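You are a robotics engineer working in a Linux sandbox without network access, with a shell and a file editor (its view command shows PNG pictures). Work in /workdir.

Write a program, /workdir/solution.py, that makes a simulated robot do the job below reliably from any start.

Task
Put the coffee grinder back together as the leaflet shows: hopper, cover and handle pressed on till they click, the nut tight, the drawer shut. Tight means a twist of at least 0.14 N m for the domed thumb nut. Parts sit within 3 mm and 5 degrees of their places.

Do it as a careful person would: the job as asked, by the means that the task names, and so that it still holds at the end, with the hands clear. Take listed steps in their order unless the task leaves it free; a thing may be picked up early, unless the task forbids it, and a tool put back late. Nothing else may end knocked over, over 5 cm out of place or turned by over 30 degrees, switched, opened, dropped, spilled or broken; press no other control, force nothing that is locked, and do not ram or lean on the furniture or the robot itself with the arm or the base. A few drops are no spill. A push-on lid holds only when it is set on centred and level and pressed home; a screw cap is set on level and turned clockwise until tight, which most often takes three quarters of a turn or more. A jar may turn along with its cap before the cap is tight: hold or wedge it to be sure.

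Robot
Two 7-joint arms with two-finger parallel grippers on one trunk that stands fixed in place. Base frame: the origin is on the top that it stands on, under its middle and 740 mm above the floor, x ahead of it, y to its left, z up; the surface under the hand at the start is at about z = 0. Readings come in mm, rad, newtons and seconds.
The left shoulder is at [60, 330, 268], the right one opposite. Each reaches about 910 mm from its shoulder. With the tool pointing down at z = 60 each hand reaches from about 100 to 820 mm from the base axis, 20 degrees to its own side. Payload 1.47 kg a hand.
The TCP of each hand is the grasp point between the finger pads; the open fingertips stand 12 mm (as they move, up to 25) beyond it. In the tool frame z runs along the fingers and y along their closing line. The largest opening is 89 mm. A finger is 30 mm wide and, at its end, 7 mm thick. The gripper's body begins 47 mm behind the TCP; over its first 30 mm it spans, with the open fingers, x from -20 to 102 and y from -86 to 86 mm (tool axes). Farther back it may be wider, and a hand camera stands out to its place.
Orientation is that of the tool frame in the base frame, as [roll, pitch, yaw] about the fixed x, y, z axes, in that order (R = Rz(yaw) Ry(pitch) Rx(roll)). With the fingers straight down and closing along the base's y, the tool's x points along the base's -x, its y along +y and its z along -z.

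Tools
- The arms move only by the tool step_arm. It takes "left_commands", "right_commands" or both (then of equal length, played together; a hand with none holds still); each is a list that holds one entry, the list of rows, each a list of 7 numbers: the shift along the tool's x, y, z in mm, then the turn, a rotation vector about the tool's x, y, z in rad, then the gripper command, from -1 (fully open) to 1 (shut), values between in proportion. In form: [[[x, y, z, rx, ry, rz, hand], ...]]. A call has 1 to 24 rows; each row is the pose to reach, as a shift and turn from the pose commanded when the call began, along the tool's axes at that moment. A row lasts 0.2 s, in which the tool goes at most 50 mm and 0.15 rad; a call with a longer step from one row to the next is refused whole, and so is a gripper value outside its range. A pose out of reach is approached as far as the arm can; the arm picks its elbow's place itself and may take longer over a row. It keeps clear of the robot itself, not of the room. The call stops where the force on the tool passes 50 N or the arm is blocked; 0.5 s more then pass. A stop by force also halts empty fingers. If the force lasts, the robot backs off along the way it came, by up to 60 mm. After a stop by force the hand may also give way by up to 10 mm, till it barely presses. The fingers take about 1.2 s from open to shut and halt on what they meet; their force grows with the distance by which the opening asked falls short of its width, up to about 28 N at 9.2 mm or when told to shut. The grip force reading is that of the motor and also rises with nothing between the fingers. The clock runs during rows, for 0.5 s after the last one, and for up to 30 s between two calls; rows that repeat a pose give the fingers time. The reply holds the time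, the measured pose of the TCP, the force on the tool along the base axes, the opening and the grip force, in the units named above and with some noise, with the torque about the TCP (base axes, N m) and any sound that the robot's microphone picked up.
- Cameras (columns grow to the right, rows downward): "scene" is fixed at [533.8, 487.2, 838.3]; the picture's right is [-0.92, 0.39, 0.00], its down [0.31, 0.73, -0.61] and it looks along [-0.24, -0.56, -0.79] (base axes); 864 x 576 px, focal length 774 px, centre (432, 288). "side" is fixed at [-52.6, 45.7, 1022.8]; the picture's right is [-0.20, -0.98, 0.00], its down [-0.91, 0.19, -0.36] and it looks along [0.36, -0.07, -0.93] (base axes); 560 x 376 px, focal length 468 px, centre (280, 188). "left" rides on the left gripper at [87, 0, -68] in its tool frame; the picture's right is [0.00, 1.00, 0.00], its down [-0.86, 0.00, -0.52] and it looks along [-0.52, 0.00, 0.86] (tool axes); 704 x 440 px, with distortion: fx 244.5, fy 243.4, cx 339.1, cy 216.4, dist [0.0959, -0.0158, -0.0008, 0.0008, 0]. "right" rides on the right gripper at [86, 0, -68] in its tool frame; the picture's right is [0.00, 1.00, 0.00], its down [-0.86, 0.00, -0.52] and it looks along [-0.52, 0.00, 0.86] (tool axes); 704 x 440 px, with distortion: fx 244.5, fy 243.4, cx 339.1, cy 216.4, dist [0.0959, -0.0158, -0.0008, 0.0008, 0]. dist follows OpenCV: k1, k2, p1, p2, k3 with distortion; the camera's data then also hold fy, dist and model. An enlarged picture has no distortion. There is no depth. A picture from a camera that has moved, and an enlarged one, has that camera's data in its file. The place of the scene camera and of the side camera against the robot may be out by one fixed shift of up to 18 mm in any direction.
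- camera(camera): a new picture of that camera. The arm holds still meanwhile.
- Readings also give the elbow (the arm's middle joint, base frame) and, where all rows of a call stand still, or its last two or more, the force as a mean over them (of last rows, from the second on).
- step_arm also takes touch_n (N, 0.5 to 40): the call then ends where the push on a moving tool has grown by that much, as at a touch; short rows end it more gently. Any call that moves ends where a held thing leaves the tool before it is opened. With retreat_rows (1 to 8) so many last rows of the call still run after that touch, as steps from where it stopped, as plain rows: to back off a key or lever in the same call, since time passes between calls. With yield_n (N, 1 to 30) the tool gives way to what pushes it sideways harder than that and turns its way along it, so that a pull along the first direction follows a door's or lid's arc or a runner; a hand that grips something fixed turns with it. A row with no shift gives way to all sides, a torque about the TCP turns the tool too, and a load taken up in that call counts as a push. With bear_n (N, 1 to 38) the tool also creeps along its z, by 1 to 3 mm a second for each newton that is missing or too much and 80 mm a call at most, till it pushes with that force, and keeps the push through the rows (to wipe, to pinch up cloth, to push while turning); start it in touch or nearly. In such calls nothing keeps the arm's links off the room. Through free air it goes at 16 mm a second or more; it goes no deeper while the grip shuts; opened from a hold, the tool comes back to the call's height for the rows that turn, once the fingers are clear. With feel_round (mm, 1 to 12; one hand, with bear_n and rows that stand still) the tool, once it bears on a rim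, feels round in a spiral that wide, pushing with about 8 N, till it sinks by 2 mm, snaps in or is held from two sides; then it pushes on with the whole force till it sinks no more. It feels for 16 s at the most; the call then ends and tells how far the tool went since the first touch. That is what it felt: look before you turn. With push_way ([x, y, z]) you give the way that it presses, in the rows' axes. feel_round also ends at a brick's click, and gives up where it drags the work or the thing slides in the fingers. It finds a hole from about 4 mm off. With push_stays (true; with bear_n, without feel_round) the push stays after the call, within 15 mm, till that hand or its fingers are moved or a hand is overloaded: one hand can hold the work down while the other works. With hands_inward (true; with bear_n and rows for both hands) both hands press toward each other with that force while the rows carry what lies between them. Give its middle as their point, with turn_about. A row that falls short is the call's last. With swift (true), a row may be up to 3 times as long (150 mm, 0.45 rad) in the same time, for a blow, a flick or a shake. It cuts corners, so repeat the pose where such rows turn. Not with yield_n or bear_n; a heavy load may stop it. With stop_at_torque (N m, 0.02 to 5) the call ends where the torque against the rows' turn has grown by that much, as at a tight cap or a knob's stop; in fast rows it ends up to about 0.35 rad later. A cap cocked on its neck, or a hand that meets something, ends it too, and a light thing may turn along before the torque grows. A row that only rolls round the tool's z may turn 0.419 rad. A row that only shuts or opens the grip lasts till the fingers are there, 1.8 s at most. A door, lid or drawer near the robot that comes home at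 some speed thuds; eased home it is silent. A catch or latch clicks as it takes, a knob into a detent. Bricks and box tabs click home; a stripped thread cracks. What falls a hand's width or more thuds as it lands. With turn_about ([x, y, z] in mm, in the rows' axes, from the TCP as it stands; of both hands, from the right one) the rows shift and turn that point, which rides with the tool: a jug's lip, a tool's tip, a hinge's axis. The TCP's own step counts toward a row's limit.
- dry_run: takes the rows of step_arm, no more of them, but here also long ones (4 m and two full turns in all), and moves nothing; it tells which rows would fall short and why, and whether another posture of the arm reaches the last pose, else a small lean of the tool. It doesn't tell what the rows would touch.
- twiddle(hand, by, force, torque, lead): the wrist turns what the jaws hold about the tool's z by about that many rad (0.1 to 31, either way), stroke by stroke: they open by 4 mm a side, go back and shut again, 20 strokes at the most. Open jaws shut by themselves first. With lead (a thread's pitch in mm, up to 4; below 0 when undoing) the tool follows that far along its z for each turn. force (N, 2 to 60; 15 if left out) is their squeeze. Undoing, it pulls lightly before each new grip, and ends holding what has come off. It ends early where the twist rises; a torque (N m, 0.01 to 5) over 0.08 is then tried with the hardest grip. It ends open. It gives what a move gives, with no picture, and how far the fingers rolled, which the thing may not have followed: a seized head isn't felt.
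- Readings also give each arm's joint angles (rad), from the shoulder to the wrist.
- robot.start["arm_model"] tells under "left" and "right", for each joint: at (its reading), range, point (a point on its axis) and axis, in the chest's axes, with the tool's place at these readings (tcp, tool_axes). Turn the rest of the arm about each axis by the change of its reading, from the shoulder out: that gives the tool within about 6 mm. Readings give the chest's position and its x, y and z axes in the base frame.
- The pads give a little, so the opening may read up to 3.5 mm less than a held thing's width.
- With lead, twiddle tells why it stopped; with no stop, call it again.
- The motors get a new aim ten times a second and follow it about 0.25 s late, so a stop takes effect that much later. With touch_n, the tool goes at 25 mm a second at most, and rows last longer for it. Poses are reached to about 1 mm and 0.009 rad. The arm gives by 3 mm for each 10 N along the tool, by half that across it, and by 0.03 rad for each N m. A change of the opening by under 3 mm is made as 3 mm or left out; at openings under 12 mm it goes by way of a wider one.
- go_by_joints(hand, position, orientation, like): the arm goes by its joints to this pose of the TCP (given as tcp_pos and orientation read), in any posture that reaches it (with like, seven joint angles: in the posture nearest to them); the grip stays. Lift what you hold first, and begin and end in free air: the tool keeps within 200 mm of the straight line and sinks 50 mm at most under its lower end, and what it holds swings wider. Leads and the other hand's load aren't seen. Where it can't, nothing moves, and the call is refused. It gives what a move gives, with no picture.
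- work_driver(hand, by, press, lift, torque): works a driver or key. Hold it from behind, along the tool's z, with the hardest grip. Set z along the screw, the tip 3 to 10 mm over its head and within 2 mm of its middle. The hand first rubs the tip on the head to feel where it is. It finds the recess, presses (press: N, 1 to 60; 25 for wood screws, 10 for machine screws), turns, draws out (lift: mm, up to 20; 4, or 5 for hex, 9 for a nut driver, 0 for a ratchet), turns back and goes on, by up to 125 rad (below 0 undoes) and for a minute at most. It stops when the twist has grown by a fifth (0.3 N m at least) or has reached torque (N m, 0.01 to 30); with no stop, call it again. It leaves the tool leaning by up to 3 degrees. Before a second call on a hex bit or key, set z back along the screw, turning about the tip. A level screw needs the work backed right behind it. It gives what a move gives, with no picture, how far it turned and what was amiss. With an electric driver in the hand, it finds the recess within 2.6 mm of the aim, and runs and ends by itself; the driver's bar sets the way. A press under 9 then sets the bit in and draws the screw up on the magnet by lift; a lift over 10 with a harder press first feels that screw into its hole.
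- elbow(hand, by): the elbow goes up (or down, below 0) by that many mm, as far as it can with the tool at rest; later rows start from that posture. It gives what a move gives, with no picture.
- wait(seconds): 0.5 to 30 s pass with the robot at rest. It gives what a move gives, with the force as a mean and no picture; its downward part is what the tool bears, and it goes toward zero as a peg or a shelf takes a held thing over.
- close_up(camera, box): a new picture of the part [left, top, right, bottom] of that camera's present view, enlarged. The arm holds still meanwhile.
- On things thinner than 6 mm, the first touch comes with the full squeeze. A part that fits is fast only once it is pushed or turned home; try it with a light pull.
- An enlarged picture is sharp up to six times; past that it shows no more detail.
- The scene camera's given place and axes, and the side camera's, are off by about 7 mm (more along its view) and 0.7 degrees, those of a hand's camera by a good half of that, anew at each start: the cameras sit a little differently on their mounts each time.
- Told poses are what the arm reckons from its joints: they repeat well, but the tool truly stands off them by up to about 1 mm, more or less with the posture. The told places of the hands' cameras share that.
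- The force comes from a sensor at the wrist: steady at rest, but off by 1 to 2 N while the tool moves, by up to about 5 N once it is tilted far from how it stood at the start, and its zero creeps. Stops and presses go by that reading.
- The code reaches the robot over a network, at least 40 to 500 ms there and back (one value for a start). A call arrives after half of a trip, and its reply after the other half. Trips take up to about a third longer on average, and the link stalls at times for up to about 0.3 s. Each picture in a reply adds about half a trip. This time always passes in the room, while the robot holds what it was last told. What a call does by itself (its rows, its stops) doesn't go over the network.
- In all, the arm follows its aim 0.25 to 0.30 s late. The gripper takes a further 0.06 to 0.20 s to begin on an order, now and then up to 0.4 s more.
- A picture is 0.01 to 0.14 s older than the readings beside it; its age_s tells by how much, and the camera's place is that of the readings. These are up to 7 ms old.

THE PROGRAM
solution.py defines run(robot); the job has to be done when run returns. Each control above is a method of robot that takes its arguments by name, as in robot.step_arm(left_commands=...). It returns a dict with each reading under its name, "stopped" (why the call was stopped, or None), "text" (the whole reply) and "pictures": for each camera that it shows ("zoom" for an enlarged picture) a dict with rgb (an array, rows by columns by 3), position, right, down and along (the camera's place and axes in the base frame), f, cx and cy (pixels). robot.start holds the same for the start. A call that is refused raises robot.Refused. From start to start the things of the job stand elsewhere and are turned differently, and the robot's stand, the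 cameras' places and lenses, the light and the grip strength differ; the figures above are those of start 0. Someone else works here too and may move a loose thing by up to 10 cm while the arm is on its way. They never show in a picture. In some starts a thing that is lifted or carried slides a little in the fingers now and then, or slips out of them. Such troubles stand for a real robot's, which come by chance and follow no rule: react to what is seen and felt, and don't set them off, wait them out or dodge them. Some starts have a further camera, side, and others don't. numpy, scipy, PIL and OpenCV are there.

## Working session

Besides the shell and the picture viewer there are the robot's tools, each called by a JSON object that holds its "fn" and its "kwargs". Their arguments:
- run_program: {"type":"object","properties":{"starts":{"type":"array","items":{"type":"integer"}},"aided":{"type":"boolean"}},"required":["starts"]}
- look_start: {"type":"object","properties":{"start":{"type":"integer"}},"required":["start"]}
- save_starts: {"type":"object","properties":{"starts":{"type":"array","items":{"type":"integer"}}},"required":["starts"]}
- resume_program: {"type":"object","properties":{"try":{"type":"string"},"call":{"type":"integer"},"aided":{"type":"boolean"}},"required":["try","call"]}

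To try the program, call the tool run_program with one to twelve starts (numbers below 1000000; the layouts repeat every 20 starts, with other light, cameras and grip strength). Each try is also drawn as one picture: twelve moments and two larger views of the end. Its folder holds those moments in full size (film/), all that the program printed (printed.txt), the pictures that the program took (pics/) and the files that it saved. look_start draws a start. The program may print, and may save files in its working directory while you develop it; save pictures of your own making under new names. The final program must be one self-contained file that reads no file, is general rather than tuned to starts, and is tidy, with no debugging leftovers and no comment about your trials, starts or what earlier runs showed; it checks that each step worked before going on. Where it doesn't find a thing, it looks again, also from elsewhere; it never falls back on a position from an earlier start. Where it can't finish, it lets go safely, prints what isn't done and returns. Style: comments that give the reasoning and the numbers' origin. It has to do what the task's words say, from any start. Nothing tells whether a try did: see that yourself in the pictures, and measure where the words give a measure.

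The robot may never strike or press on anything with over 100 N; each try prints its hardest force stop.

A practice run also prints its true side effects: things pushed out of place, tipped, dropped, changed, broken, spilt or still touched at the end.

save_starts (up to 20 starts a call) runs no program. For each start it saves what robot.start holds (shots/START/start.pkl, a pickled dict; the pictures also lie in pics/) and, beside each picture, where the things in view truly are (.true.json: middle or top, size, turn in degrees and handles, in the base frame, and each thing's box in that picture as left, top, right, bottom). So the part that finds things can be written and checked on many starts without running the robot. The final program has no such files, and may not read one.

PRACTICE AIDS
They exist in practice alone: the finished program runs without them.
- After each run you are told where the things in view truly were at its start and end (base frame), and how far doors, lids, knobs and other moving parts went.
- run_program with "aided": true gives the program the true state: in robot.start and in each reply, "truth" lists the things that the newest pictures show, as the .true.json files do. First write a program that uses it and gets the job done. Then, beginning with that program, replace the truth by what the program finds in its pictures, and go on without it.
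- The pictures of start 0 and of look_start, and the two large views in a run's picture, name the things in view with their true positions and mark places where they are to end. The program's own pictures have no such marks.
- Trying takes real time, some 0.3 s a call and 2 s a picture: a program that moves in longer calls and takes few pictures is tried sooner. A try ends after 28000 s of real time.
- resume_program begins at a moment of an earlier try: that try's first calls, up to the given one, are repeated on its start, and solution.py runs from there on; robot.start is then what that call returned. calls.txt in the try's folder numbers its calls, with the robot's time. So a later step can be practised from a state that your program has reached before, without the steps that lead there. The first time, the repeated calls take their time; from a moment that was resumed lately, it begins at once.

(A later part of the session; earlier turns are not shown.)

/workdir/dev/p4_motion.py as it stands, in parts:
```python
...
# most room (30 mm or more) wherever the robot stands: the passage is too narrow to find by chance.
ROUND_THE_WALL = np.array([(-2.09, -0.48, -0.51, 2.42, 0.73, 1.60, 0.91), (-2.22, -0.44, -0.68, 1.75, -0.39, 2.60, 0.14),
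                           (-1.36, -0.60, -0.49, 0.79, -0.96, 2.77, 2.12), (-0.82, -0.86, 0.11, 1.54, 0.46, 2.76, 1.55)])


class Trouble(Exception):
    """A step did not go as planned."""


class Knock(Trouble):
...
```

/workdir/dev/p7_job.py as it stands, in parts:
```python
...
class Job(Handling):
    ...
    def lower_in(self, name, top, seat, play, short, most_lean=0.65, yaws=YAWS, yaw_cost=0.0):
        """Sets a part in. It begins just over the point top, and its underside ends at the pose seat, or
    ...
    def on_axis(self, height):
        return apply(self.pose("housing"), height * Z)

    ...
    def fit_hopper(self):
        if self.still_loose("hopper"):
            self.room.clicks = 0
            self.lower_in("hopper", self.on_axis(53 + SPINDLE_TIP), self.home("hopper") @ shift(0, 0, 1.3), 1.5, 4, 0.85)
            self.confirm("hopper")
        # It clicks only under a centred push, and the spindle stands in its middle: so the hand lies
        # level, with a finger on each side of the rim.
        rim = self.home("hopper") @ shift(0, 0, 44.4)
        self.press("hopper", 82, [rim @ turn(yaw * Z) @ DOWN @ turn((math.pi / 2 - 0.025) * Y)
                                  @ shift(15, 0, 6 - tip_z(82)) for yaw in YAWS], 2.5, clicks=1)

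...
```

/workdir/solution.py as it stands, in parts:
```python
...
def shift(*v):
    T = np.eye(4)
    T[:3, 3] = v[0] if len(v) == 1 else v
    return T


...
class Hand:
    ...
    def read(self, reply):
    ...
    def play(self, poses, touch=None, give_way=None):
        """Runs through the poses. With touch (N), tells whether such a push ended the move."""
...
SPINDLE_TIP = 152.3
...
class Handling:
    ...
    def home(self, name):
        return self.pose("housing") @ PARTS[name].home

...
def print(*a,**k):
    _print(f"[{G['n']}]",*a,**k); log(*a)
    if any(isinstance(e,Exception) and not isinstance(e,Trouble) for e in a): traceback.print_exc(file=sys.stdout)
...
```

```bash
cd /workdir; awk '/===== crank/,/===== nut/' runs/060_start58/log.txt | cut -c1-230
```

```text
[656 1136s] ===== crank
[662 1148s]  fit look_closely crank 0.31 e170 [ 393.  -311.4   18. ] y-38.9 t10.6 moved [-0.  -0.2  1. ] 2.5deg TRUE [394.0, -311.0, 18.0] y-39.0 t11
[662 1148s]  matches crank True (0.36 e69 [ 393. -311.   18.] t11) (0.13 e5 [ 387. -317.   10.] t84) (0.16 e3 [ 392. -308.    1.] t175)
[662 1148s]  fit look_closely crank 0.32 e174 [ 393.  -311.4   17.9] y-38.9 t10.6 moved [-0.1 -0.   0. ] 0.1deg TRUE [394.0, -311.0, 18.0] y-39.0 t11
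[662 1148s]  fit look_closely crank 0.14 e31 [ 387.5 -316.7   10.6] y-38.1 t81.7 moved [0.1 0.2 0.5] 2.1deg TRUE [394.0, -311.0, 18.0] y-39.0 t11
[662 1148s]  fit look_closely crank 0.36 e209 [ 393.  -311.4   18. ] y-38.9 t10.7 moved [ 0. -0.  0.] 0.0deg TRUE [394.0, -311.0, 18.0] y-39.0 t11
[668 1160s]  fit see_housing housing 0.42 e151 [418.6 -56.   57.7] y0.2 t0.0 moved [-0.5  0.3  0.2] 0.0deg TRUE [421.0, -56.0, 58.0] y-90.0 t0
[674 1167s]  fit see_spindle spindle 0.34 e70 [418.6 -56.5 138.7] y-90.3 t0.3 moved [ 0.  -0.5 -0.4] 1.8deg TRUE [421.0, -56.0, 139.0] y-90.0 t0
[674 1167s] spindle tip [-0.08 -0.83  0.  ] [418.8 -56.1  62.7] y-90.4 t0.3 TRUE [421.0, -56.0, 139.0] y-90.0 t0
[674 1167s] pick crank lean 0.20 cost 2.4 gap 36 w 20.2 [ 4.6   0.   29.59]
[679 1176s]  fit pick crank 0.40 e71 [ 392.8 -310.7   18. ] y-38.7 t10.7 moved [-0.2  0.7  0. ] 0.1deg TRUE [394.0, -311.0, 18.0] y-39.0 t11
[691 1190s]  fit seen_in_hand crank 0.38 e50 [ 392.2 -311.2   17.8] y-39.1 t11.2 moved [-0.1  0.1 -0.8] 0.8deg TRUE [394.0, -312.0, 18.0] y-39.0 t11
[692 1192s]  gap 20.1
[696 1199s]  fit seen_in_hand crank 0.40 e53 [418.1 -94.2 248.8] y-90.4 t1.1 moved [-0.  -0.2  0.3] 1.2deg TRUE [419.0, -95.0, 249.0] y-90.0 t1
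[696 1199s]  load [-0.  0.  0.] y0.0 t0.0 20.1 TRUE [419.0, -95.0, 249.0] y-90.0 t1
[697 1201s]   force [418.5 -61.6 267. ] [ 0.3  0.5 -1.4]
[703 1209s]   force [419.2 -61.5 243.3] [ 0.3  0.8 -1.1]
[705 1214s]   force [418.6 -61.  233.3] [ 2.4  1.7 -1.8]
[712 1223s]   force [419.1 -61.1 233.2] [ 0.4  1.2 -0.3]
[719 1231s]   force [419.2 -61.7 233.6] [ 1.5  3.2 -1.4]
[722 1235s]   force [419.2 -61.5 235.4] [ 0.6  3.3 -1.8]
[729 1244s]   force [419.6 -60.6 232.5] [ 0.8  1.2 -0.8]
[736 1252s]   force [419.1 -61.  233.2] [ 0.8  0.6 -0.7]
[738 1255s]   force [419.4 -60.7 232.9] [ 0.5  0.9 -0.4]
[745 1264s]   force [418.3 -61.2 233.3] [ 3.1  1.8 -0.5]
[752 1272s]   force [419.1 -61.1 232.6] [ 0.6  1.7 -0.8]
[759 1282s]   force [420.2 -60.7 225.4] [ 0.3  1.2 -1. ]
[760 1284s]  fed crank [0.4 0.5 2.3]
[772 1305s]  fit look_closely crank 0.34 e193 [418.  -95.1 201.7] y-90.7 t4.7 moved [-1.6 -1.6 -4.1] 4.7deg TRUE [419.0, -94.0, 202.0] y-91.0 t5
[772 1305s] Trying again: the crank does not sit in its place
[775 1309s]   peek housing [421.0, -56.0, 58.0] y-90.0 t0 | hopper [421.0, -56.0, 127.0] y-164.0 t0 | cover [421.0, -56.0, 160.0] y-138.0 t0 | spindle [421.0, -57.0, 139.0] y-91.0 t1 | crank [419.0, -94.0, 202.0] y-91.0 t5 | nut [
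[781 1319s]  fit look_closely crank 0.34 e216 [417.7 -94.9 201.7] y-90.7 t4.7 moved [-0.3  0.2 -0. ] 0.2deg TRUE [419.0, -94.0, 202.0] y-91.0 t5
[790 1334s]  fit see_housing housing 0.35 e160 [419.5 -56.7  57.5] y0.1 t0.0 moved [ 0.8 -0.7  0. ] 0.2deg TRUE [421.0, -56.0, 58.0] y-90.0 t0
[796 1344s]  fit see_spindle spindle 0.29 e11 [419.3 -56.9 139. ] y-95.0 t0.3 moved [-0.2 -0.2 -0.1] 4.4deg TRUE [421.0, -57.0, 139.0] y-91.0 t1
[796 1344s] spindle tip [-0.33 -0.58  0.  ] [419.3 -56.5  62.9] y-94.9 t0.3 TRUE [421.0, -57.0, 139.0] y-91.0 t1
[796 1344s] pick crank lean 0.00 cost 1.4 gap 36 w 20.2 [ 0.    0.   26.98]
[800 1352s]  fit pick crank 0.37 e64 [418.5 -95.2 201.7] y-90.7 t4.7 moved [0.1 0.4 0. ] 0.1deg TRUE [419.0, -94.0, 202.0] y-91.0 t5
[812 1366s]  fit seen_in_hand crank 0.33 e37 [417.6 -95.4 203.9] y-90.8 t3.7 moved [-0.6 -0.2  2.4] 1.1deg TRUE [418.0, -94.0, 202.0] y-91.0 t5
[813 1368s]  gap 20.1
[815 1370s]  fit seen_in_hand crank 0.44 e56 [415.5 -93.8 251.6] y-94.9 t1.3 moved [ 0.3  0.1 -0.6] 0.9deg TRUE [416.0, -93.0, 250.0] y-95.0 t1
[815 1370s]  load [0. 0. 0.] y0.0 t0.0 20.1 TRUE [416.0, -93.0, 250.0] y-95.0 t1
[816 1371s]   force [419.1 -57.1 264.3] [ 0.   0.5 -1.3]
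[822 1384s]  fed crank [-0.1 -0.1  0.2]
[833 1405s]  fit look_closely crank 0.34 e192 [418.1 -94.9 200.5] y-90.4 t4.4 moved [-0.9 -1.1 -2.8] 4.5deg TRUE [419.0, -94.0, 200.0] y-90.0 t5
[834 1406s] CHECKPOINT 8 real 1739 cpu 174
[834 1406s] ===== nut
```

```bash
cd /workdir; cat dev/p1_geometry.py dev/p2_parts.py
```

```text
import copy
import functools
import itertools
import math
import re

import cv2
import numpy as np
from scipy.spatial import cKDTree
from scipy.spatial.transform import Rotation

# ============================================================================
# Poses: 4 x 4 matrices, in mm and rad
# ============================================================================

X, Y, Z = np.eye(3)


def shift(*v):
    T = np.eye(4)
    T[:3, 3] = v[0] if len(v) == 1 else v
    return T


def turn(vector):
    T = np.eye(4)
    T[:3, :3] = cv2.Rodrigues(np.asarray(vector, float))[0]
    return T


def inv(T):
    out = np.eye(4)
    out[:3, :3] = T[:3, :3].T
    out[:3, 3] = -T[:3, :3].T @ T[:3, 3]
    return out


def apply(T, points):
    return np.asarray(points) @ T[:3, :3].T + T[:3, 3]


def rotvec(T):
    return Rotation.from_matrix(T[:3, :3]).as_rotvec()


def norm(v):
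    return np.linalg.norm(v, axis=-1)


def about(point, vector):
    """A turn about an axis through a point."""
    return shift(point) @ turn(vector) @ shift(-np.asarray(point, float))


def swing(a, b):
    """The rotation vector of the shortest turn from direction a to b."""
    axis = np.cross(a, b)
    if norm(axis) < 1e-9:
        return np.zeros(3) if a @ b > 0 else math.pi * np.cross(a, X if abs(a[0]) < 0.9 else Y)
    return axis / norm(axis) * math.atan2(norm(axis), a @ b)


def between(A, B, share):
    T = A @ turn(share * rotvec(inv(A) @ B))
    T[:3, 3] = A[:3, 3] + share * (B[:3, 3] - A[:3, 3])
    return T


def tilt_of(T):
    return math.acos(np.clip(T[2, 2], -1, 1))


def yaw_of(T):
    return math.atan2(T[1, 0], T[0, 0])


def wrap(angle):
    return (angle + math.pi) % (2 * math.pi) - math.pi


def circle(n):
    a = (np.arange(n) + 0.5) * 2 * math.pi / n
    return np.column_stack([np.cos(a), np.sin(a), np.zeros(n)])


def spaced(a, b, step):
    n = max(1, round(float(norm(np.subtract(b, a))) / step))
    return np.add(a, np.outer((np.arange(n) + 0.5) / n, np.subtract(b, a)))


# ============================================================================
# Shapes: unions of boxes and turned solids
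# ============================================================================

class Box:
    def __init__(self, x, y, z):
        self.lo, self.hi = np.sort(np.array([x, y, z], float), axis=1).T

    def distance(self, P):
        """Signed distance, below zero inside."""
        d = np.maximum(self.lo - P, P - self.hi)
        return norm(np.maximum(d, 0)) + np.minimum(d.max(-1), 0)

    def hides(self, P, eye):
        ray = eye - P
        ray = np.where(np.abs(ray) < 1e-9, 1e-9, ray)
        a, b = (self.lo + 0.1 - P) / ray, (self.hi - 0.1 - P) / ray
        return np.maximum(np.minimum(a, b).max(1), 0) < np.minimum(np.maximum(a, b).min(1), 1)

    def corners(self):
        return np.array(list(itertools.product(*zip(self.lo, self.hi))))

    def surface(self, step):
        axes = [np.linspace(a, b, 2 + int((b - a) / step)) for a, b in zip(self.lo, self.hi)]
        P = np.stack(np.meshgrid(*axes), -1).reshape(-1, 3)
        return P[self.distance(P) > -1e-6]

    def lines(self):
        return [(a, b) for a, b in itertools.combinations(self.corners(), 2) if np.sum(a != b) == 1]


class Lathe:
    """A closed (radius, height) outline, counter-clockwise, turned about the z axis of frame."""

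    def __init__(self, outline, frame=np.eye(4)):
        self.a = np.array(outline, float)
        self.b = np.roll(self.a, -1, 0)
        along = self.b - self.a
        self.normal = np.column_stack([along[:, 1], -along[:, 0]]) / norm(along)[:, None]
        self.frame, self.back = frame, inv(frame)

    def distance(self, P):
        P = apply(self.back, P)
        q = np.stack([norm(P[:, :2]), P[:, 2]], -1)[:, None] - self.a
        e = self.b - self.a
        d = norm(q - e * np.clip((q * e).sum(-1) / (e * e).sum(-1), 0, 1)[..., None])
        level = (q[..., 1] >= 0) != (q[..., 1] >= e[:, 1])
        crossed = level & ((e[:, 0] * q[..., 1] - e[:, 1] * q[..., 0]) * e[:, 1] > 0)
        return d[:, self.a[:, 0] + self.b[:, 0] > 0].min(1) * np.where(crossed.sum(1) % 2, -1, 1)

    def hides(self, P, eye):
        """Whether the ray to the eye crosses one of the cones or flat rings of the surface."""
        P = apply(self.back, P)
        D = apply(self.back, eye) - P
        D /= norm(D)[:, None]
        hidden = np.zeros(len(P), bool)
        with np.errstate(all="ignore"):
            for (r0, z0), (r1, z1) in zip(self.a, self.b):
                if z0 == z1:
                    t = (z0 - P[:, 2]) / D[:, 2]
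                    r = norm(P[:, :2] + t[:, None] * D[:, :2])
                    hidden |= (t > 0.3) & ((r - r0) * (r - r1) < 0)
                elif r0 + r1 > 0:
                    k = (r1 - r0) / (z1 - z0)
                    r, dr = r0 + k * (P[:, 2] - z0), k * D[:, 2]
                    a = (D[:, :2] ** 2).sum(1) - dr ** 2
                    b = (P[:, :2] * D[:, :2]).sum(1) - r * dr
                    root = np.sqrt(b * b - a * ((P[:, :2] ** 2).sum(1) - r ** 2))
                    for t in ((-b - root) / a, (-b + root) / a):
                        z = P[:, 2] + t * D[:, 2]
                        hidden |= (t > 0.3) & ((z - z0) * (z - z1) < 0)
        return hidden

    def rings(self, rows, step):
        """Points round the axis for each (radius, height), their outward directions and rows."""
        out = [circle(max(8, round(2 * math.pi * r / step))) for r, _ in rows]
        row = np.repeat(np.arange(len(rows)), [len(c) for c in out])
        out = np.vstack(out)
        return out * rows[row, :1] + rows[row, 1:] * Z, out, row

    def surface(self, step):
        rows = [self.a] + [spaced(a, b, step) for a, b in zip(self.a, self.b) if a[0] + b[0] > 0]
        return apply(self.frame, self.rings(np.vstack(rows), step)[0])

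    def edges(self, eye, step):
        """Creases (bends of over 35 degrees) and the outline as seen from the eye."""
        eye = apply(self.back, eye)
        P, out, row = self.rings(self.a, step)
        faces = [((out * n[:, :1] + n[:, 1:] * Z) * (eye - P)).sum(1) > 0
                 for n in (self.normal[row], self.normal[row - 1])]
        crease = (self.normal[row] * self.normal[row - 1]).sum(1) < 0.82
        keep = (self.a[row, 0] > 0) & ((faces[0] != faces[1]) | (crease & faces[0]))
        points, tangents = [P[keep]], [np.cross(Z, out[keep])]
        for a, b, n in zip(self.a, self.b, self.normal):
            if n[0] > 0.05 and norm(eye[:2]) > 0:
                c = (n[0] * a[0] - n[1] * (eye[2] - a[1])) / (n[0] * norm(eye[:2]))
                for side in (-1, 1) if abs(c) < 1 else ():
                    angle = math.atan2(eye[1], eye[0]) + side * math.acos(c)
                    way = np.array([math.cos(angle), math.sin(angle), 0])
                    p, q = way * a[0] + a[1] * Z, way * b[0] + b[1] * Z
                    points.append(spaced(p, q, step))
                    tangents.append(np.tile((q - p) / norm(q - p), (len(points[-1]), 1)))
        return apply(self.frame, np.vstack(points)), np.vstack(tangents) @ self.frame[:3, :3].T


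class Shape:
    """Solids, and further visible lines (marks: polylines). Edges are sampled every step mm."""

    def __init__(self, solids, step=2.0, marks=()):
        self.solids, self.step = solids, step
        self.lathes = [s for s in solids if isinstance(s, Lathe)]
        points, tangents = [np.zeros((0, 3))], [np.zeros((0, 3))]
        for a, b in [line for s in solids if isinstance(s, Box) for line in s.lines()]:
            P, t = spaced(a, b, step), (b - a) / norm(b - a)
            # A box's edge shows where one or three of the four quarters round it are solid.
            u, v = np.roll(t, 1), np.roll(t, 2)
            solid = sum((self.distance(P + 0.2 * (i * u + j * v)) < 0).astype(int)
                        for i in (-1, 1) for j in (-1, 1))
            points.append(P[solid % 2 == 1])
            tangents.append(np.tile(t, (len(points[-1]), 1)))
        for mark in marks:
            for a, b in zip(np.array(mark[:-1], float), np.array(mark[1:], float)):
                points.append(spaced(a, b, step))
                tangents.append(np.tile((b - a) / norm(b - a), (len(points[-1]), 1)))
        self.points, self.tangents = np.vstack(points), np.vstack(tangents)
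        self.cloud = np.vstack([s.surface(max(step, 2.5)) for s in solids])
        self.middle = (self.cloud.min(0) + self.cloud.max(0)) / 2
        self.radius = norm(self.cloud - self.middle).max()

    def distance(self, P):
        return np.min([s.distance(P) for s in self.solids], 0)

    def hides(self, P, eye):
        return np.any([s.hides(P, eye) for s in self.solids], 0)

    def edges(self, eye):
        """Points and directions of the edges that an eye at this place sees."""
        found = [(self.points, self.tangents)] + [s.edges(eye, self.step) for s in self.lathes]
        P, T = (np.vstack(part) for part in zip(*found))
        sight = (eye - P) / norm(eye - P)[:, None]
        keep = ~self.hides(P, eye) & (np.abs((sight * T).sum(1)) < 0.94)
        return P[keep], T[keep]


def ring_mark(radius, z, n=40):
    points = circle(n) * radius + z * Z
    return np.vstack([points, points[:1]])


def square_mark(half, z):
    return [(half * i, half * j, z) for i, j in ((1, 1), (-1, 1), (-1, -1), (1, -1), (1, 1))]


# ----------------------------------------------------------------------------
# The grinder's parts, measured in enlarged pictures. Each has its origin in
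# the middle of its underside, z up as it is built in.
# ----------------------------------------------------------------------------

# The drawer's opening faces -x.
HOUSING = Shape([Box((-61.6, 61.6), (-61.6, 61.6), (0, 9.4)), Box((-59, 59), (-59, 59), (85.1, 95)),
                 Box((-52, 52), (36.6, 52), (9.4, 85.1)), Box((-52, 52), (-52, -36.6), (9.4, 85.1)),
                 Box((-52, 52), (-36.6, 36.6), (45, 85.1)), Box((44, 52), (-36.6, 36.6), (9.4, 45))],
                step=4, marks=[ring_mark(21.2, 95)])
# It slides in along +x; the origin lies under the back of its front panel.
DRAWER = Shape([Box((0, 93), (-34.5, 34.5), (0.4, 4.6)), Box((88.7, 93), (-34.5, 34.5), (0.4, 34.7)),
                Box((0, 93), (30.8, 34.5), (0.4, 34.7)), Box((0, 93), (-34.5, -30.8), (0.4, 34.7)),
                Box((-5.7, 0), (-39.4, 39.4), (0, 38.4)),
                Lathe([(0, 0), (5, 0), (7.9, 11), (7.9, 14), (5, 17.7), (0, 17.7)],
                      shift(-5.7, 0, 18.5) @ turn(-math.pi / 2 * Y))],
               step=3, marks=[[(0, 30.8, 4.6), (88.7, 30.8, 4.6), (88.7, -30.8, 4.6), (0, -30.8, 4.6)]])
RING = Shape([Lathe([(14.7, 0), (19.4, 0), (20.5, 2), (20.5, 22), (26.1, 22), (26.1, 32), (18.6, 32),
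                     (14.7, 27.6)])])
SPINDLE = Shape([Lathe([(0, 0), (2.5, 0), (2.5, 8), (8, 8), (13.5, 20), (6, 50), (3.95, 50), (3.95, 128.8),
                        (0, 128.8)]),
                 Box((-2.75, 2.75), (-2.75, 2.75), (128.8, 141)),
                 Lathe([(0, 141), (2.45, 141), (2.45, 151), (1.6, 152.3), (0, 152.3)])], step=1.5)
HOPPER = Shape([Lathe([(28, 0), (30.7, 0), (30.7, 9.5), (39.9, 20.5), (45.4, 33.2), (46.1, 34), (46.1, 43.1),
                       (43, 43.1), (43, 35), (37.2, 21.7), (28, 10.6)])], step=3)
COVER = Shape([Lathe([(4.5, 0), (42.3, 0), (42.3, 5.3), (46.3, 5.3), (41.8, 12), (29.8, 19.5), (13.3, 23.9),
                      (12.1, 37), (4.5, 37)])], step=2.5)
COLLAR = Shape([Lathe([(4.5, 0), (14.85, 0), (14.85, 8.2), (4.5, 8.2)])], step=1.2)
WASHER = Shape([Lathe([(4.8, 0), (11.05, 0), (11.05, 4), (4.8, 4)])], step=1.2)
# The origin lies under the square hole; the arm runs along +x to the handle's pin.
CRANK_PIN = 76.3
CRANK = Shape([Box((-10.1, 10.1), (-10.1, 10.1), (0, 14.2)), Box((10.1, 84.3), (-6, 6), (0, 7)),
               Lathe([(0, 7), (2.9, 7), (2.9, 22.5), (1.9, 24), (0, 24)], shift(CRANK_PIN, 0, 0))],
              step=1.5, marks=[square_mark(3.13, 14.2), square_mark(3.13, 0)])
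NUT = Shape([Lathe([(2.6, 0), (10.8, 0), (10.8, 11.9), (7.9, 18.1), (0, 19), (0, 12), (2.6, 12)])], step=1.2)
HANDLE = Shape([Lathe([(3, 0), (9, 0), (14, 19), (14.5, 25), (11, 32), (0, 34.3), (0, 17), (3, 17)])],
               step=1.5)

# What is fixed to the work board, from the housing's place: the battens round the housing, the
# spindle's holder, and the rests for the crank, the washer and the collar.
BATTENS = [Box(*sides, (0, 6.3)) for s in (1, -1) for sides in itertools.permutations([(63 * s, 73.2 * s), (-45, 45)])]
HOLDER = 55, -125
FIXTURES = Shape(BATTENS + [Lathe([(14.7, 0), (19.5, 0), (19.5, 31), (14.7, 31)], shift(*HOLDER, 0))]
                 + [Box((-59, -35), (y - 4, y + 4), (0, 8)) for y in (-125, -195)]
                 + [Box((-10.5, 0.5), (-205, -185), (0, 8)), Box((47.5, 62.5), (-207, -183), (0, 6))], step=3)

# ----------------------------------------------------------------------------
# The gripper in its tool frame, from the data sheet and from side views
# ----------------------------------------------------------------------------

WIDEST = 89.0
PALM = [Box((-26, 26), (-52, 52), (-90, -47)), Box((-40, 38), (-53, 53), (-185, -90)),
        Box((-64, -38), (-19, 19), (-119, -78)),                # the box on its back
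        Box((68, 104), (-14, 14), (-88, -48)), Box((30, 80), (-8, 8), (-124, -82))]  # camera, strut


def tip_z(gap):
    """How far the fingertips stand beyond the TCP: they ride on links of 55 mm."""
    return math.sqrt(55 ** 2 - (gap / 2 - 8.6) ** 2) - 30


def fingers(gap):
    """Boxes round the two pads, then round their backs and links."""
    y, z = gap / 2, tip_z(gap)
    one = [(15, y, y + 6.5, z - 38, z), (9, y + 6, y + 13, z - 40, z - 7),
           (15, min(y + 2, 18), y + 17, -47, z - 35), (8, y + 10, y + 30, -70, z - 42),
           (8, y + 30, y + 52 - 10 * gap / WIDEST, -80, z - 55)]
    return [Box((-x, x), (s * y0, s * y1), (z0, z1)) for x, y0, y1, z0, z1 in one for s in (1, -1)]
```

```bash
cd /workdir; cat dev/p3_vision.py
```

```text
# ============================================================================
# Pictures, and fitting a shape's edges to them
# ============================================================================

def frame_of(picture):
    u, _, v = np.linalg.svd(np.column_stack([picture[k] for k in ("right", "down", "along")]))
    T = shift(picture["position"])
    T[:3, :3] = u @ v
    return T


class Mount:
    """Where the hand camera sits in the tool frame: as told, and as it truly does."""

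    def __init__(self, told):
        self.told, self.true = told, told


def clearness(gx, gy, nx, ny):
    """How clearly (0 to 1) colour gradients show an edge with this normal, and their size along it.
    A gradient of 0.025 a pixel, about that of the bench's wood grain, counts half."""
    across = norm(gx * nx + gy * ny)
    return np.maximum(across - 1.5 * norm(gy * nx - gx * ny), 0) / (across + 0.025), across


class View:
    """An enlarged picture of the hand camera (these have no distortion), aimed at a point."""

    known = ()  # ends of the lines in the picture whose edges are left out

    def __init__(self, picture, mount, gap, aim):
        self.rgb, self.mount = picture["rgb"], mount
        self.focal = np.array([picture["f"], picture.get("fy", picture["f"])])
        self.centre = np.array([picture["cx"], picture["cy"]]) - 0.5
        self.size = np.array(self.rgb.shape[1::-1])
        self.tool = frame_of(picture) @ inv(mount.told)
        self.fingers = [Box(*zip(b.lo - 2, b.hi + 2)) for b in fingers(gap) + PALM[:1]]
        self.slopes = {}
        self.scale = self.pixels_per_mm(aim)

    @property
    def camera(self):
        return self.tool @ self.mount.true

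    def project(self, P, camera=None):
        P = apply(inv(self.camera if camera is None else camera), P)
        return P[..., :2] / np.maximum(P[..., 2:], 1) * self.focal + self.centre

    def shows(self, P, others=()):
        """Which points are in the picture and not behind the fingers or other (shape, pose)s."""
        u = self.project(P)
        seen = np.all((u > 2) & (u < self.size - 3), 1)
        eye = self.camera[:3, 3]
        for solid, T in [(box, self.tool) for box in self.fingers] + list(others):
            seen[seen] = ~solid.hides(apply(inv(T), P[seen]), apply(inv(T), eye))
        return seen

    def pixels_per_mm(self, point):
        C = self.camera
        return self.focal[0] / max((point - C[:3, 3]) @ C[:3, 2], 20)

    def brightness(self, P):
        """That of each point, as a share of the picture's median."""
        u, v = np.clip(np.round(self.project(P)).astype(int), 0, self.size - 1).T
        return self.rgb[v, u].mean(1) / max(np.median(self.rgb[::8, ::8].mean(2)), 1)

    def without(self, things):
        """The same view, blind to edges that run within 2.5 mm of those of these (shape, pose)s."""
        view = copy.copy(self)
        view.slopes, view.known = {}, []
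        for shape, T in things:
            P, tangent = shape.edges(apply(inv(T), self.camera[:3, 3]))
            seen = self.shows(apply(T, P), [thing for thing in things if thing[0] is not shape])
            view.known += zip(*(self.project(apply(T, P + s * shape.step * tangent)[seen]) for s in (-0.5, 0.5)))
        return view

    def slope(self, level):
        """Colour gradients, halved in size level times. Logarithms make them independent of the
        light; colour counts double against brightness, so that shadows count for less."""
        if level not in self.slopes:
            image = np.log(self.rgb.astype(np.float32) + 20)
            grey = image.mean(2, keepdims=True)
            image = grey + 2 * (image - grey)
            for _ in range(level):
                image = cv2.pyrDown(image)
            image = cv2.GaussianBlur(image, (0, 0), 0.8 if level else 1.1)
            gx, gy = (cv2.Sobel(image, -1, *d, scale=1 / 8) for d in ((1, 0), (0, 1)))
            if self.known:
                normals, size = np.zeros((*image.shape[:2], 2), np.float32), 2 ** level
                for a, b in self.known:
                    cv2.line(normals, np.round(a / size).astype(int), np.round(b / size).astype(int),
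                             (b - a)[::-1] * [1, -1] / norm(b - a), round(5 * self.scale / size) + 2)
                nx, ny = normals[..., :1], normals[..., 1:]
                across = gx * nx + gy * ny
                gx, gy = gx - across * nx, gy - across * ny
            self.slopes[level] = gx, gy
        return self.slopes[level]

    def edge_strength(self, u, normal, offsets, level):
        """How clearly (0 to 1) an edge runs across each normal, at each offset along it."""
        at = ((u[:, None] + normal[:, None] * offsets[:, None]) / 2 ** level).astype(np.float32)
        gx, gy = (cv2.remap(g, at, None, cv2.INTER_LINEAR) for g in self.slope(level))
        return clearness(gx, gy, normal[:, 0, None, None], normal[:, 1, None, None])


class Contour:
    """A shape's visible edge points in some views, with the edges that the pictures show
    within reach (mm) on either side of them."""

    SAMPLES = 41

    def __init__(self, shape, T, views, reach, others):
        self.reach = reach
        self.offsets = np.linspace(-reach, reach, self.SAMPLES)
        self.pivot = apply(T, shape.middle)
        tables = []
        for i, view in enumerate(views):
            C = view.camera
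            P, tangent = shape.edges(apply(inv(T), C[:3, 3]))
            P, tangent = apply(T, P), tangent @ T[:3, :3].T
            seen = view.shows(P, others)
            P, tangent = P[seen], tangent[seen]
            if len(P) < 5:
                continue
            u = view.project(P)
            along = view.project(P + 0.1 * tangent) - u
            normal = along[:, ::-1] * [1, -1] / norm(along)[:, None]
            scale = view.pixels_per_mm(self.pivot)
            # How far (mm) each point moves along its normal as it moves along the base's axes,
            # as the part turns about its middle, and as the camera shifts and turns on its mount.
            way = np.column_stack([((view.project(P + 0.1 * a) - u) * normal).sum(1)
                                   for a in (X, Y, Z)]) / (0.1 * scale)
            moves = np.hstack([way, np.cross(P - self.pivot, way),
                               -way @ C[:3, :3], -np.cross(P - C[:3, 3], way) @ C[:3, :3]])
            level = int(np.clip(math.log2(scale * max(reach / 16, 0.22)) + 0.5, 0, 3))
            # The arm stands off its reading by up to 1 mm, so each of several views may shift a little.
            slack = np.zeros((len(P), 2 * len(views)))
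            slack[:, 2 * i:2 * i + 2] = normal * 0.5 * (len(views) > 1)
            # Neighbouring points share their errors: a view counts like 30 independent ones.
            tables.append((moves, slack, np.full(len(P), 30 / len(P)),
                           *view.edge_strength(u, normal, self.offsets * scale, level)))
        self.count = sum(len(t[0]) for t in tables)
        if self.count:
            self.moves, self.slack, self.share, self.strength, self.slope = map(np.concatenate, zip(*tables))

    def peaks(self):
        """The offset and clearness of each sample that is the crest of an edge."""
        a, b, c = self.slope[:, :-2], self.slope[:, 1:-1], self.slope[:, 2:]
        crest = (b > a) & (b >= c)
        between_samples = np.where(crest, (a - c) / np.minimum(2 * (a - 2 * b + c), -1e-9), 0)
        step = self.offsets[1] - self.offsets[0]
        return self.offsets[1:-1] + between_samples * step, self.strength[:, 1:-1] * crest

    def sweep(self, freedom, rng):
        """The best of many random moves, drawn ever closer round the best so far. The columns of
        freedom are the likely moves, one standard deviation each."""
        pick = slice(None, None, self.count // 350 + 1)
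        step = self.offsets[1] - self.offsets[0]
        moves = (self.moves[pick] @ freedom / step).astype(np.float32)
        table = self.strength[pick] - self.strength[pick].mean(1, keepdims=True)
        table[:, [0, -1]] = 0
        rows = np.arange(len(table)) * self.SAMPLES
        best = np.zeros((1, freedom.shape[1]))
        for spread, blur in ((1.0, 2.0), (0.45, 1.3), (0.2, 0.8), (0.08, 0.5)):
            smooth = cv2.GaussianBlur(table, (13, 1), blur).ravel()
            tries = best[rng.integers(len(best), size=2500)]
            tries = np.vstack([best, tries + spread * rng.standard_normal(tries.shape)])
            at = np.clip(tries.astype(np.float32) @ moves.T + self.SAMPLES / 2, 0, self.SAMPLES - 1)
            merit = smooth[at.astype(int) + rows].mean(1) - 0.002 * (tries ** 2).sum(1)
            best = tries[np.argsort(-merit)[:25]]
        return freedom @ best[0]

    def settle(self, freedom):
        """Least squares on the nearest crests, with an ever narrower reach. Gives the move and its
        support: the mean clearness of the edges on the contour, less that of those beside it."""
        offsets, clear = self.peaks()
        A = np.hstack([self.moves @ freedom, self.slack])
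        x = np.zeros(A.shape[1])

        def near(width, beside=0.0):
            return clear * np.exp(-0.5 * (((offsets - (A @ x)[:, None]) / self.reach - beside) / width) ** 2)

        for width in (0.3, 0.25, 0.2, 0.15, 0.12, 0.1, 0.1):
            weight = near(width)
            total = weight.sum(1)
            aim = (weight * offsets).sum(1) / (total + 1e-9)
            w = self.share * total / (total + 0.15)
            x = np.linalg.solve(A.T @ (A * w[:, None]) + 0.1 * np.eye(len(x)), A.T @ (w * aim))
        on, *off = (near(0.11, beside).max(1).mean() for beside in (0, -0.6, -0.4, 0.4, 0.6))
        return freedom @ x[:freedom.shape[1]], on - np.mean(off)


def freedom_of(shifts=(), turns=(), mount=(0, 0)):
    """Columns of likely moves: shifts and turns of the part (base frame), and of the camera."""
    columns = [np.r_[v, np.zeros(9)] for v in shifts] + [np.r_[0, 0, 0, v, np.zeros(6)] for v in turns]
    columns += [np.eye(12)[6 + i] * mount[i // 3] for i in range(6) if mount[i // 3]]
    return np.array(columns).T


class Match:
    """A fitted pose. Its support is about 0 for a chance fit. Its evidence also grows with the length
    of edge that is explained, which tells a part from itself turned over."""

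    def __init__(self, pose, support=0.0, count=0):
        self.pose, self.support, self.evidence = pose, support, count * (support - 0.1)


def fit(shape, T, views, freedom, reach, others=(), finest=3.0):
    """Moves the pose T (and the camera's mount, if it is free) till the shape's edges lie on
    those of the pictures, looking for them first within reach and at last within finest mm."""
    rng = np.random.default_rng(0)
    first = reach
    while True:
        contour = Contour(shape, T, views, reach, others)
        if contour.count < 20:
            return Match(T)
        if reach > finest:
            move = contour.sweep(freedom * reach / first, rng)
        else:
            move, support = contour.settle(freedom)
        T = shift(move[:3]) @ about(contour.pivot, move[3:6]) @ T
        views[0].mount.true = views[0].mount.true @ shift(move[6:9]) @ turn(move[9:])
        if reach <= finest:
            return Match(T, support, contour.count)
        reach = max(reach / 2.2, finest)
```

```bash
cd /workdir; cat > dev/p0_doc.txt <<'EOF'
"""Puts the coffee grinder together in the leaflet's order: drawer, burr ring, spindle, hopper, cover,
collar, washer, crank, nut, handle.

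Seeing. There is no depth, and the fixed cameras are too coarse for fits with 1 mm of play. So each
part is modelled as boxes and turned solids, and the model's edges are fitted to enlarged pictures
that a hand camera takes from several sides. The housing is found first; it gives the frame for the
bench, and serves to calibrate the camera on its mount.

Moving. Grips and ways are chosen against a model of the room and of both arms. The left hand builds;
the right one holds the crank while the nut is tightened. Near things the hand moves by touch.

Checking. Each step begins by looking for its part and ends by measuring it in its seat. Push fits
have to be heard to click, and the nut has to bear the twist. A step that fails is tried again from
how things then are. Lengths are in mm, angles in rad and forces in N.
"""

EOF
cat > dev/final.sh <<'EOF'
#!/bin/bash
cd /workdir; cat dev/p0_doc.txt dev/p[1-7]*.py > solution.py; python3 -m pyflakes solution.py; python3 -c "exec(open('solution.py').read())"; awk 'length>120{print FILENAME": "FNR": "length}' solution.py; wc -l solution.py; md5sum solution.py
EOF
chmod +x dev/final.sh; dev/final.sh; grep -n -i "start [0-9]\|trial\|earlier run\|layout\|debug\|TODO" solution.py
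```

```text
solution.py: 566: 121
solution.py: 567: 121
solution.py: 2050: 121
2297 solution.py
ee624cb7825d797f9d8f28099969275a  solution.py
python3.13: No module named pyflakes
```

```bash
cd /workdir; python3 - <<'EOF'
s=open('dev/p4_motion.py').read()
old=s[s.index("ROUND_THE_WALL = "):s.index("\n\n\nclass Trouble")]
new='''ROUND_THE_WALL = np.array([(-2.09, -0.48, -0.51, 2.42, 0.73, 1.60, 0.91),
                           (-2.22, -0.44, -0.68, 1.75, -0.39, 2.60, 0.14),
                           (-1.36, -0.60, -0.49, 0.79, -0.96, 2.77, 2.12),
                           (-0.82, -0.86, 0.11, 1.54, 0.46, 2.76, 1.55)])'''
open('dev/p4_motion.py','w').write(s.replace(old,new))
s=open('dev/p7_job.py').read()
old='''            self.lower_in("hopper", self.on_axis(53 + SPINDLE_TIP), self.home("hopper") @ shift(0, 0, 1.3), 1.5, 4, 0.85)
'''
new='''            seat = self.home("hopper") @ shift(0, 0, 1.3)
            self.lower_in("hopper", self.on_axis(53 + SPINDLE_TIP), seat, 1.5, 4, 0.85)
'''
assert old in s
open('dev/p7_job.py','w').write(s.replace(old,new))
EOF
sed -i 's/python3 -m pyflakes solution.py; //' dev/final.sh; dev/final.sh
cat > dev/lint.py <<'EOF'
import ast,re,builtins,sys
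src=open('/workdir/solution.py').read(); t=ast.parse(src)
names=[n.id for n in ast.walk(t) if isinstance(n,ast.Name) and isinstance(n.ctx,ast.Load)]
attrs=[n.attr for n in ast.walk(t) if isinstance(n,ast.Attribute) and isinstance(n.ctx,ast.Load)]
defs=set()
for n in ast.walk(t):
    if isinstance(n,(ast.FunctionDef,ast.ClassDef)):
        defs.add(n.name)
        if n.name not in names and n.name not in attrs and not n.name.startswith('__'): print('unused def',n.name)
    if isinstance(n,ast.Name) and isinstance(n.ctx,ast.Store):
        defs.add(n.id)
        if n.id not in names and n.id not in attrs and n.id!='_': print('unused var',n.id,n.lineno)
    if isinstance(n,ast.Attribute) and isinstance(n.ctx,ast.Store) and n.attr not in attrs: print('unused attr',n.attr,n.lineno)
    if isinstance(n,ast.arg): defs.add(n.arg)
    if isinstance(n,ast.alias):
        k=n.asname or n.name; defs.add(k)
        if k not in names: print('unused import',k)
    if isinstance(n,ast.ExceptHandler) and n.name: defs.add(n.name)
print('undefined',set(names)-defs-set(dir(builtins)))
for f in ast.walk(t):
    if isinstance(f,ast.FunctionDef):
        used={n.id for n in ast.walk(f) if isinstance(n,ast.Name) and isinstance(n.ctx,ast.Load)}
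        for a in f.args.args:
            if a.arg not in used and a.arg!='self': print('unused arg',f.name,a.arg)
        for n in ast.walk(f):
            if isinstance(n,ast.Name) and isinstance(n.ctx,ast.Store) and n.id not in used and n.id!='_': print('unused local',f.name,n.id)
EOF
python3 dev/lint.py
```

```text
2300 solution.py
2c2b75c7e0613f3b5ea9af34c6bf0276  solution.py
unused def run
undefined set()
```

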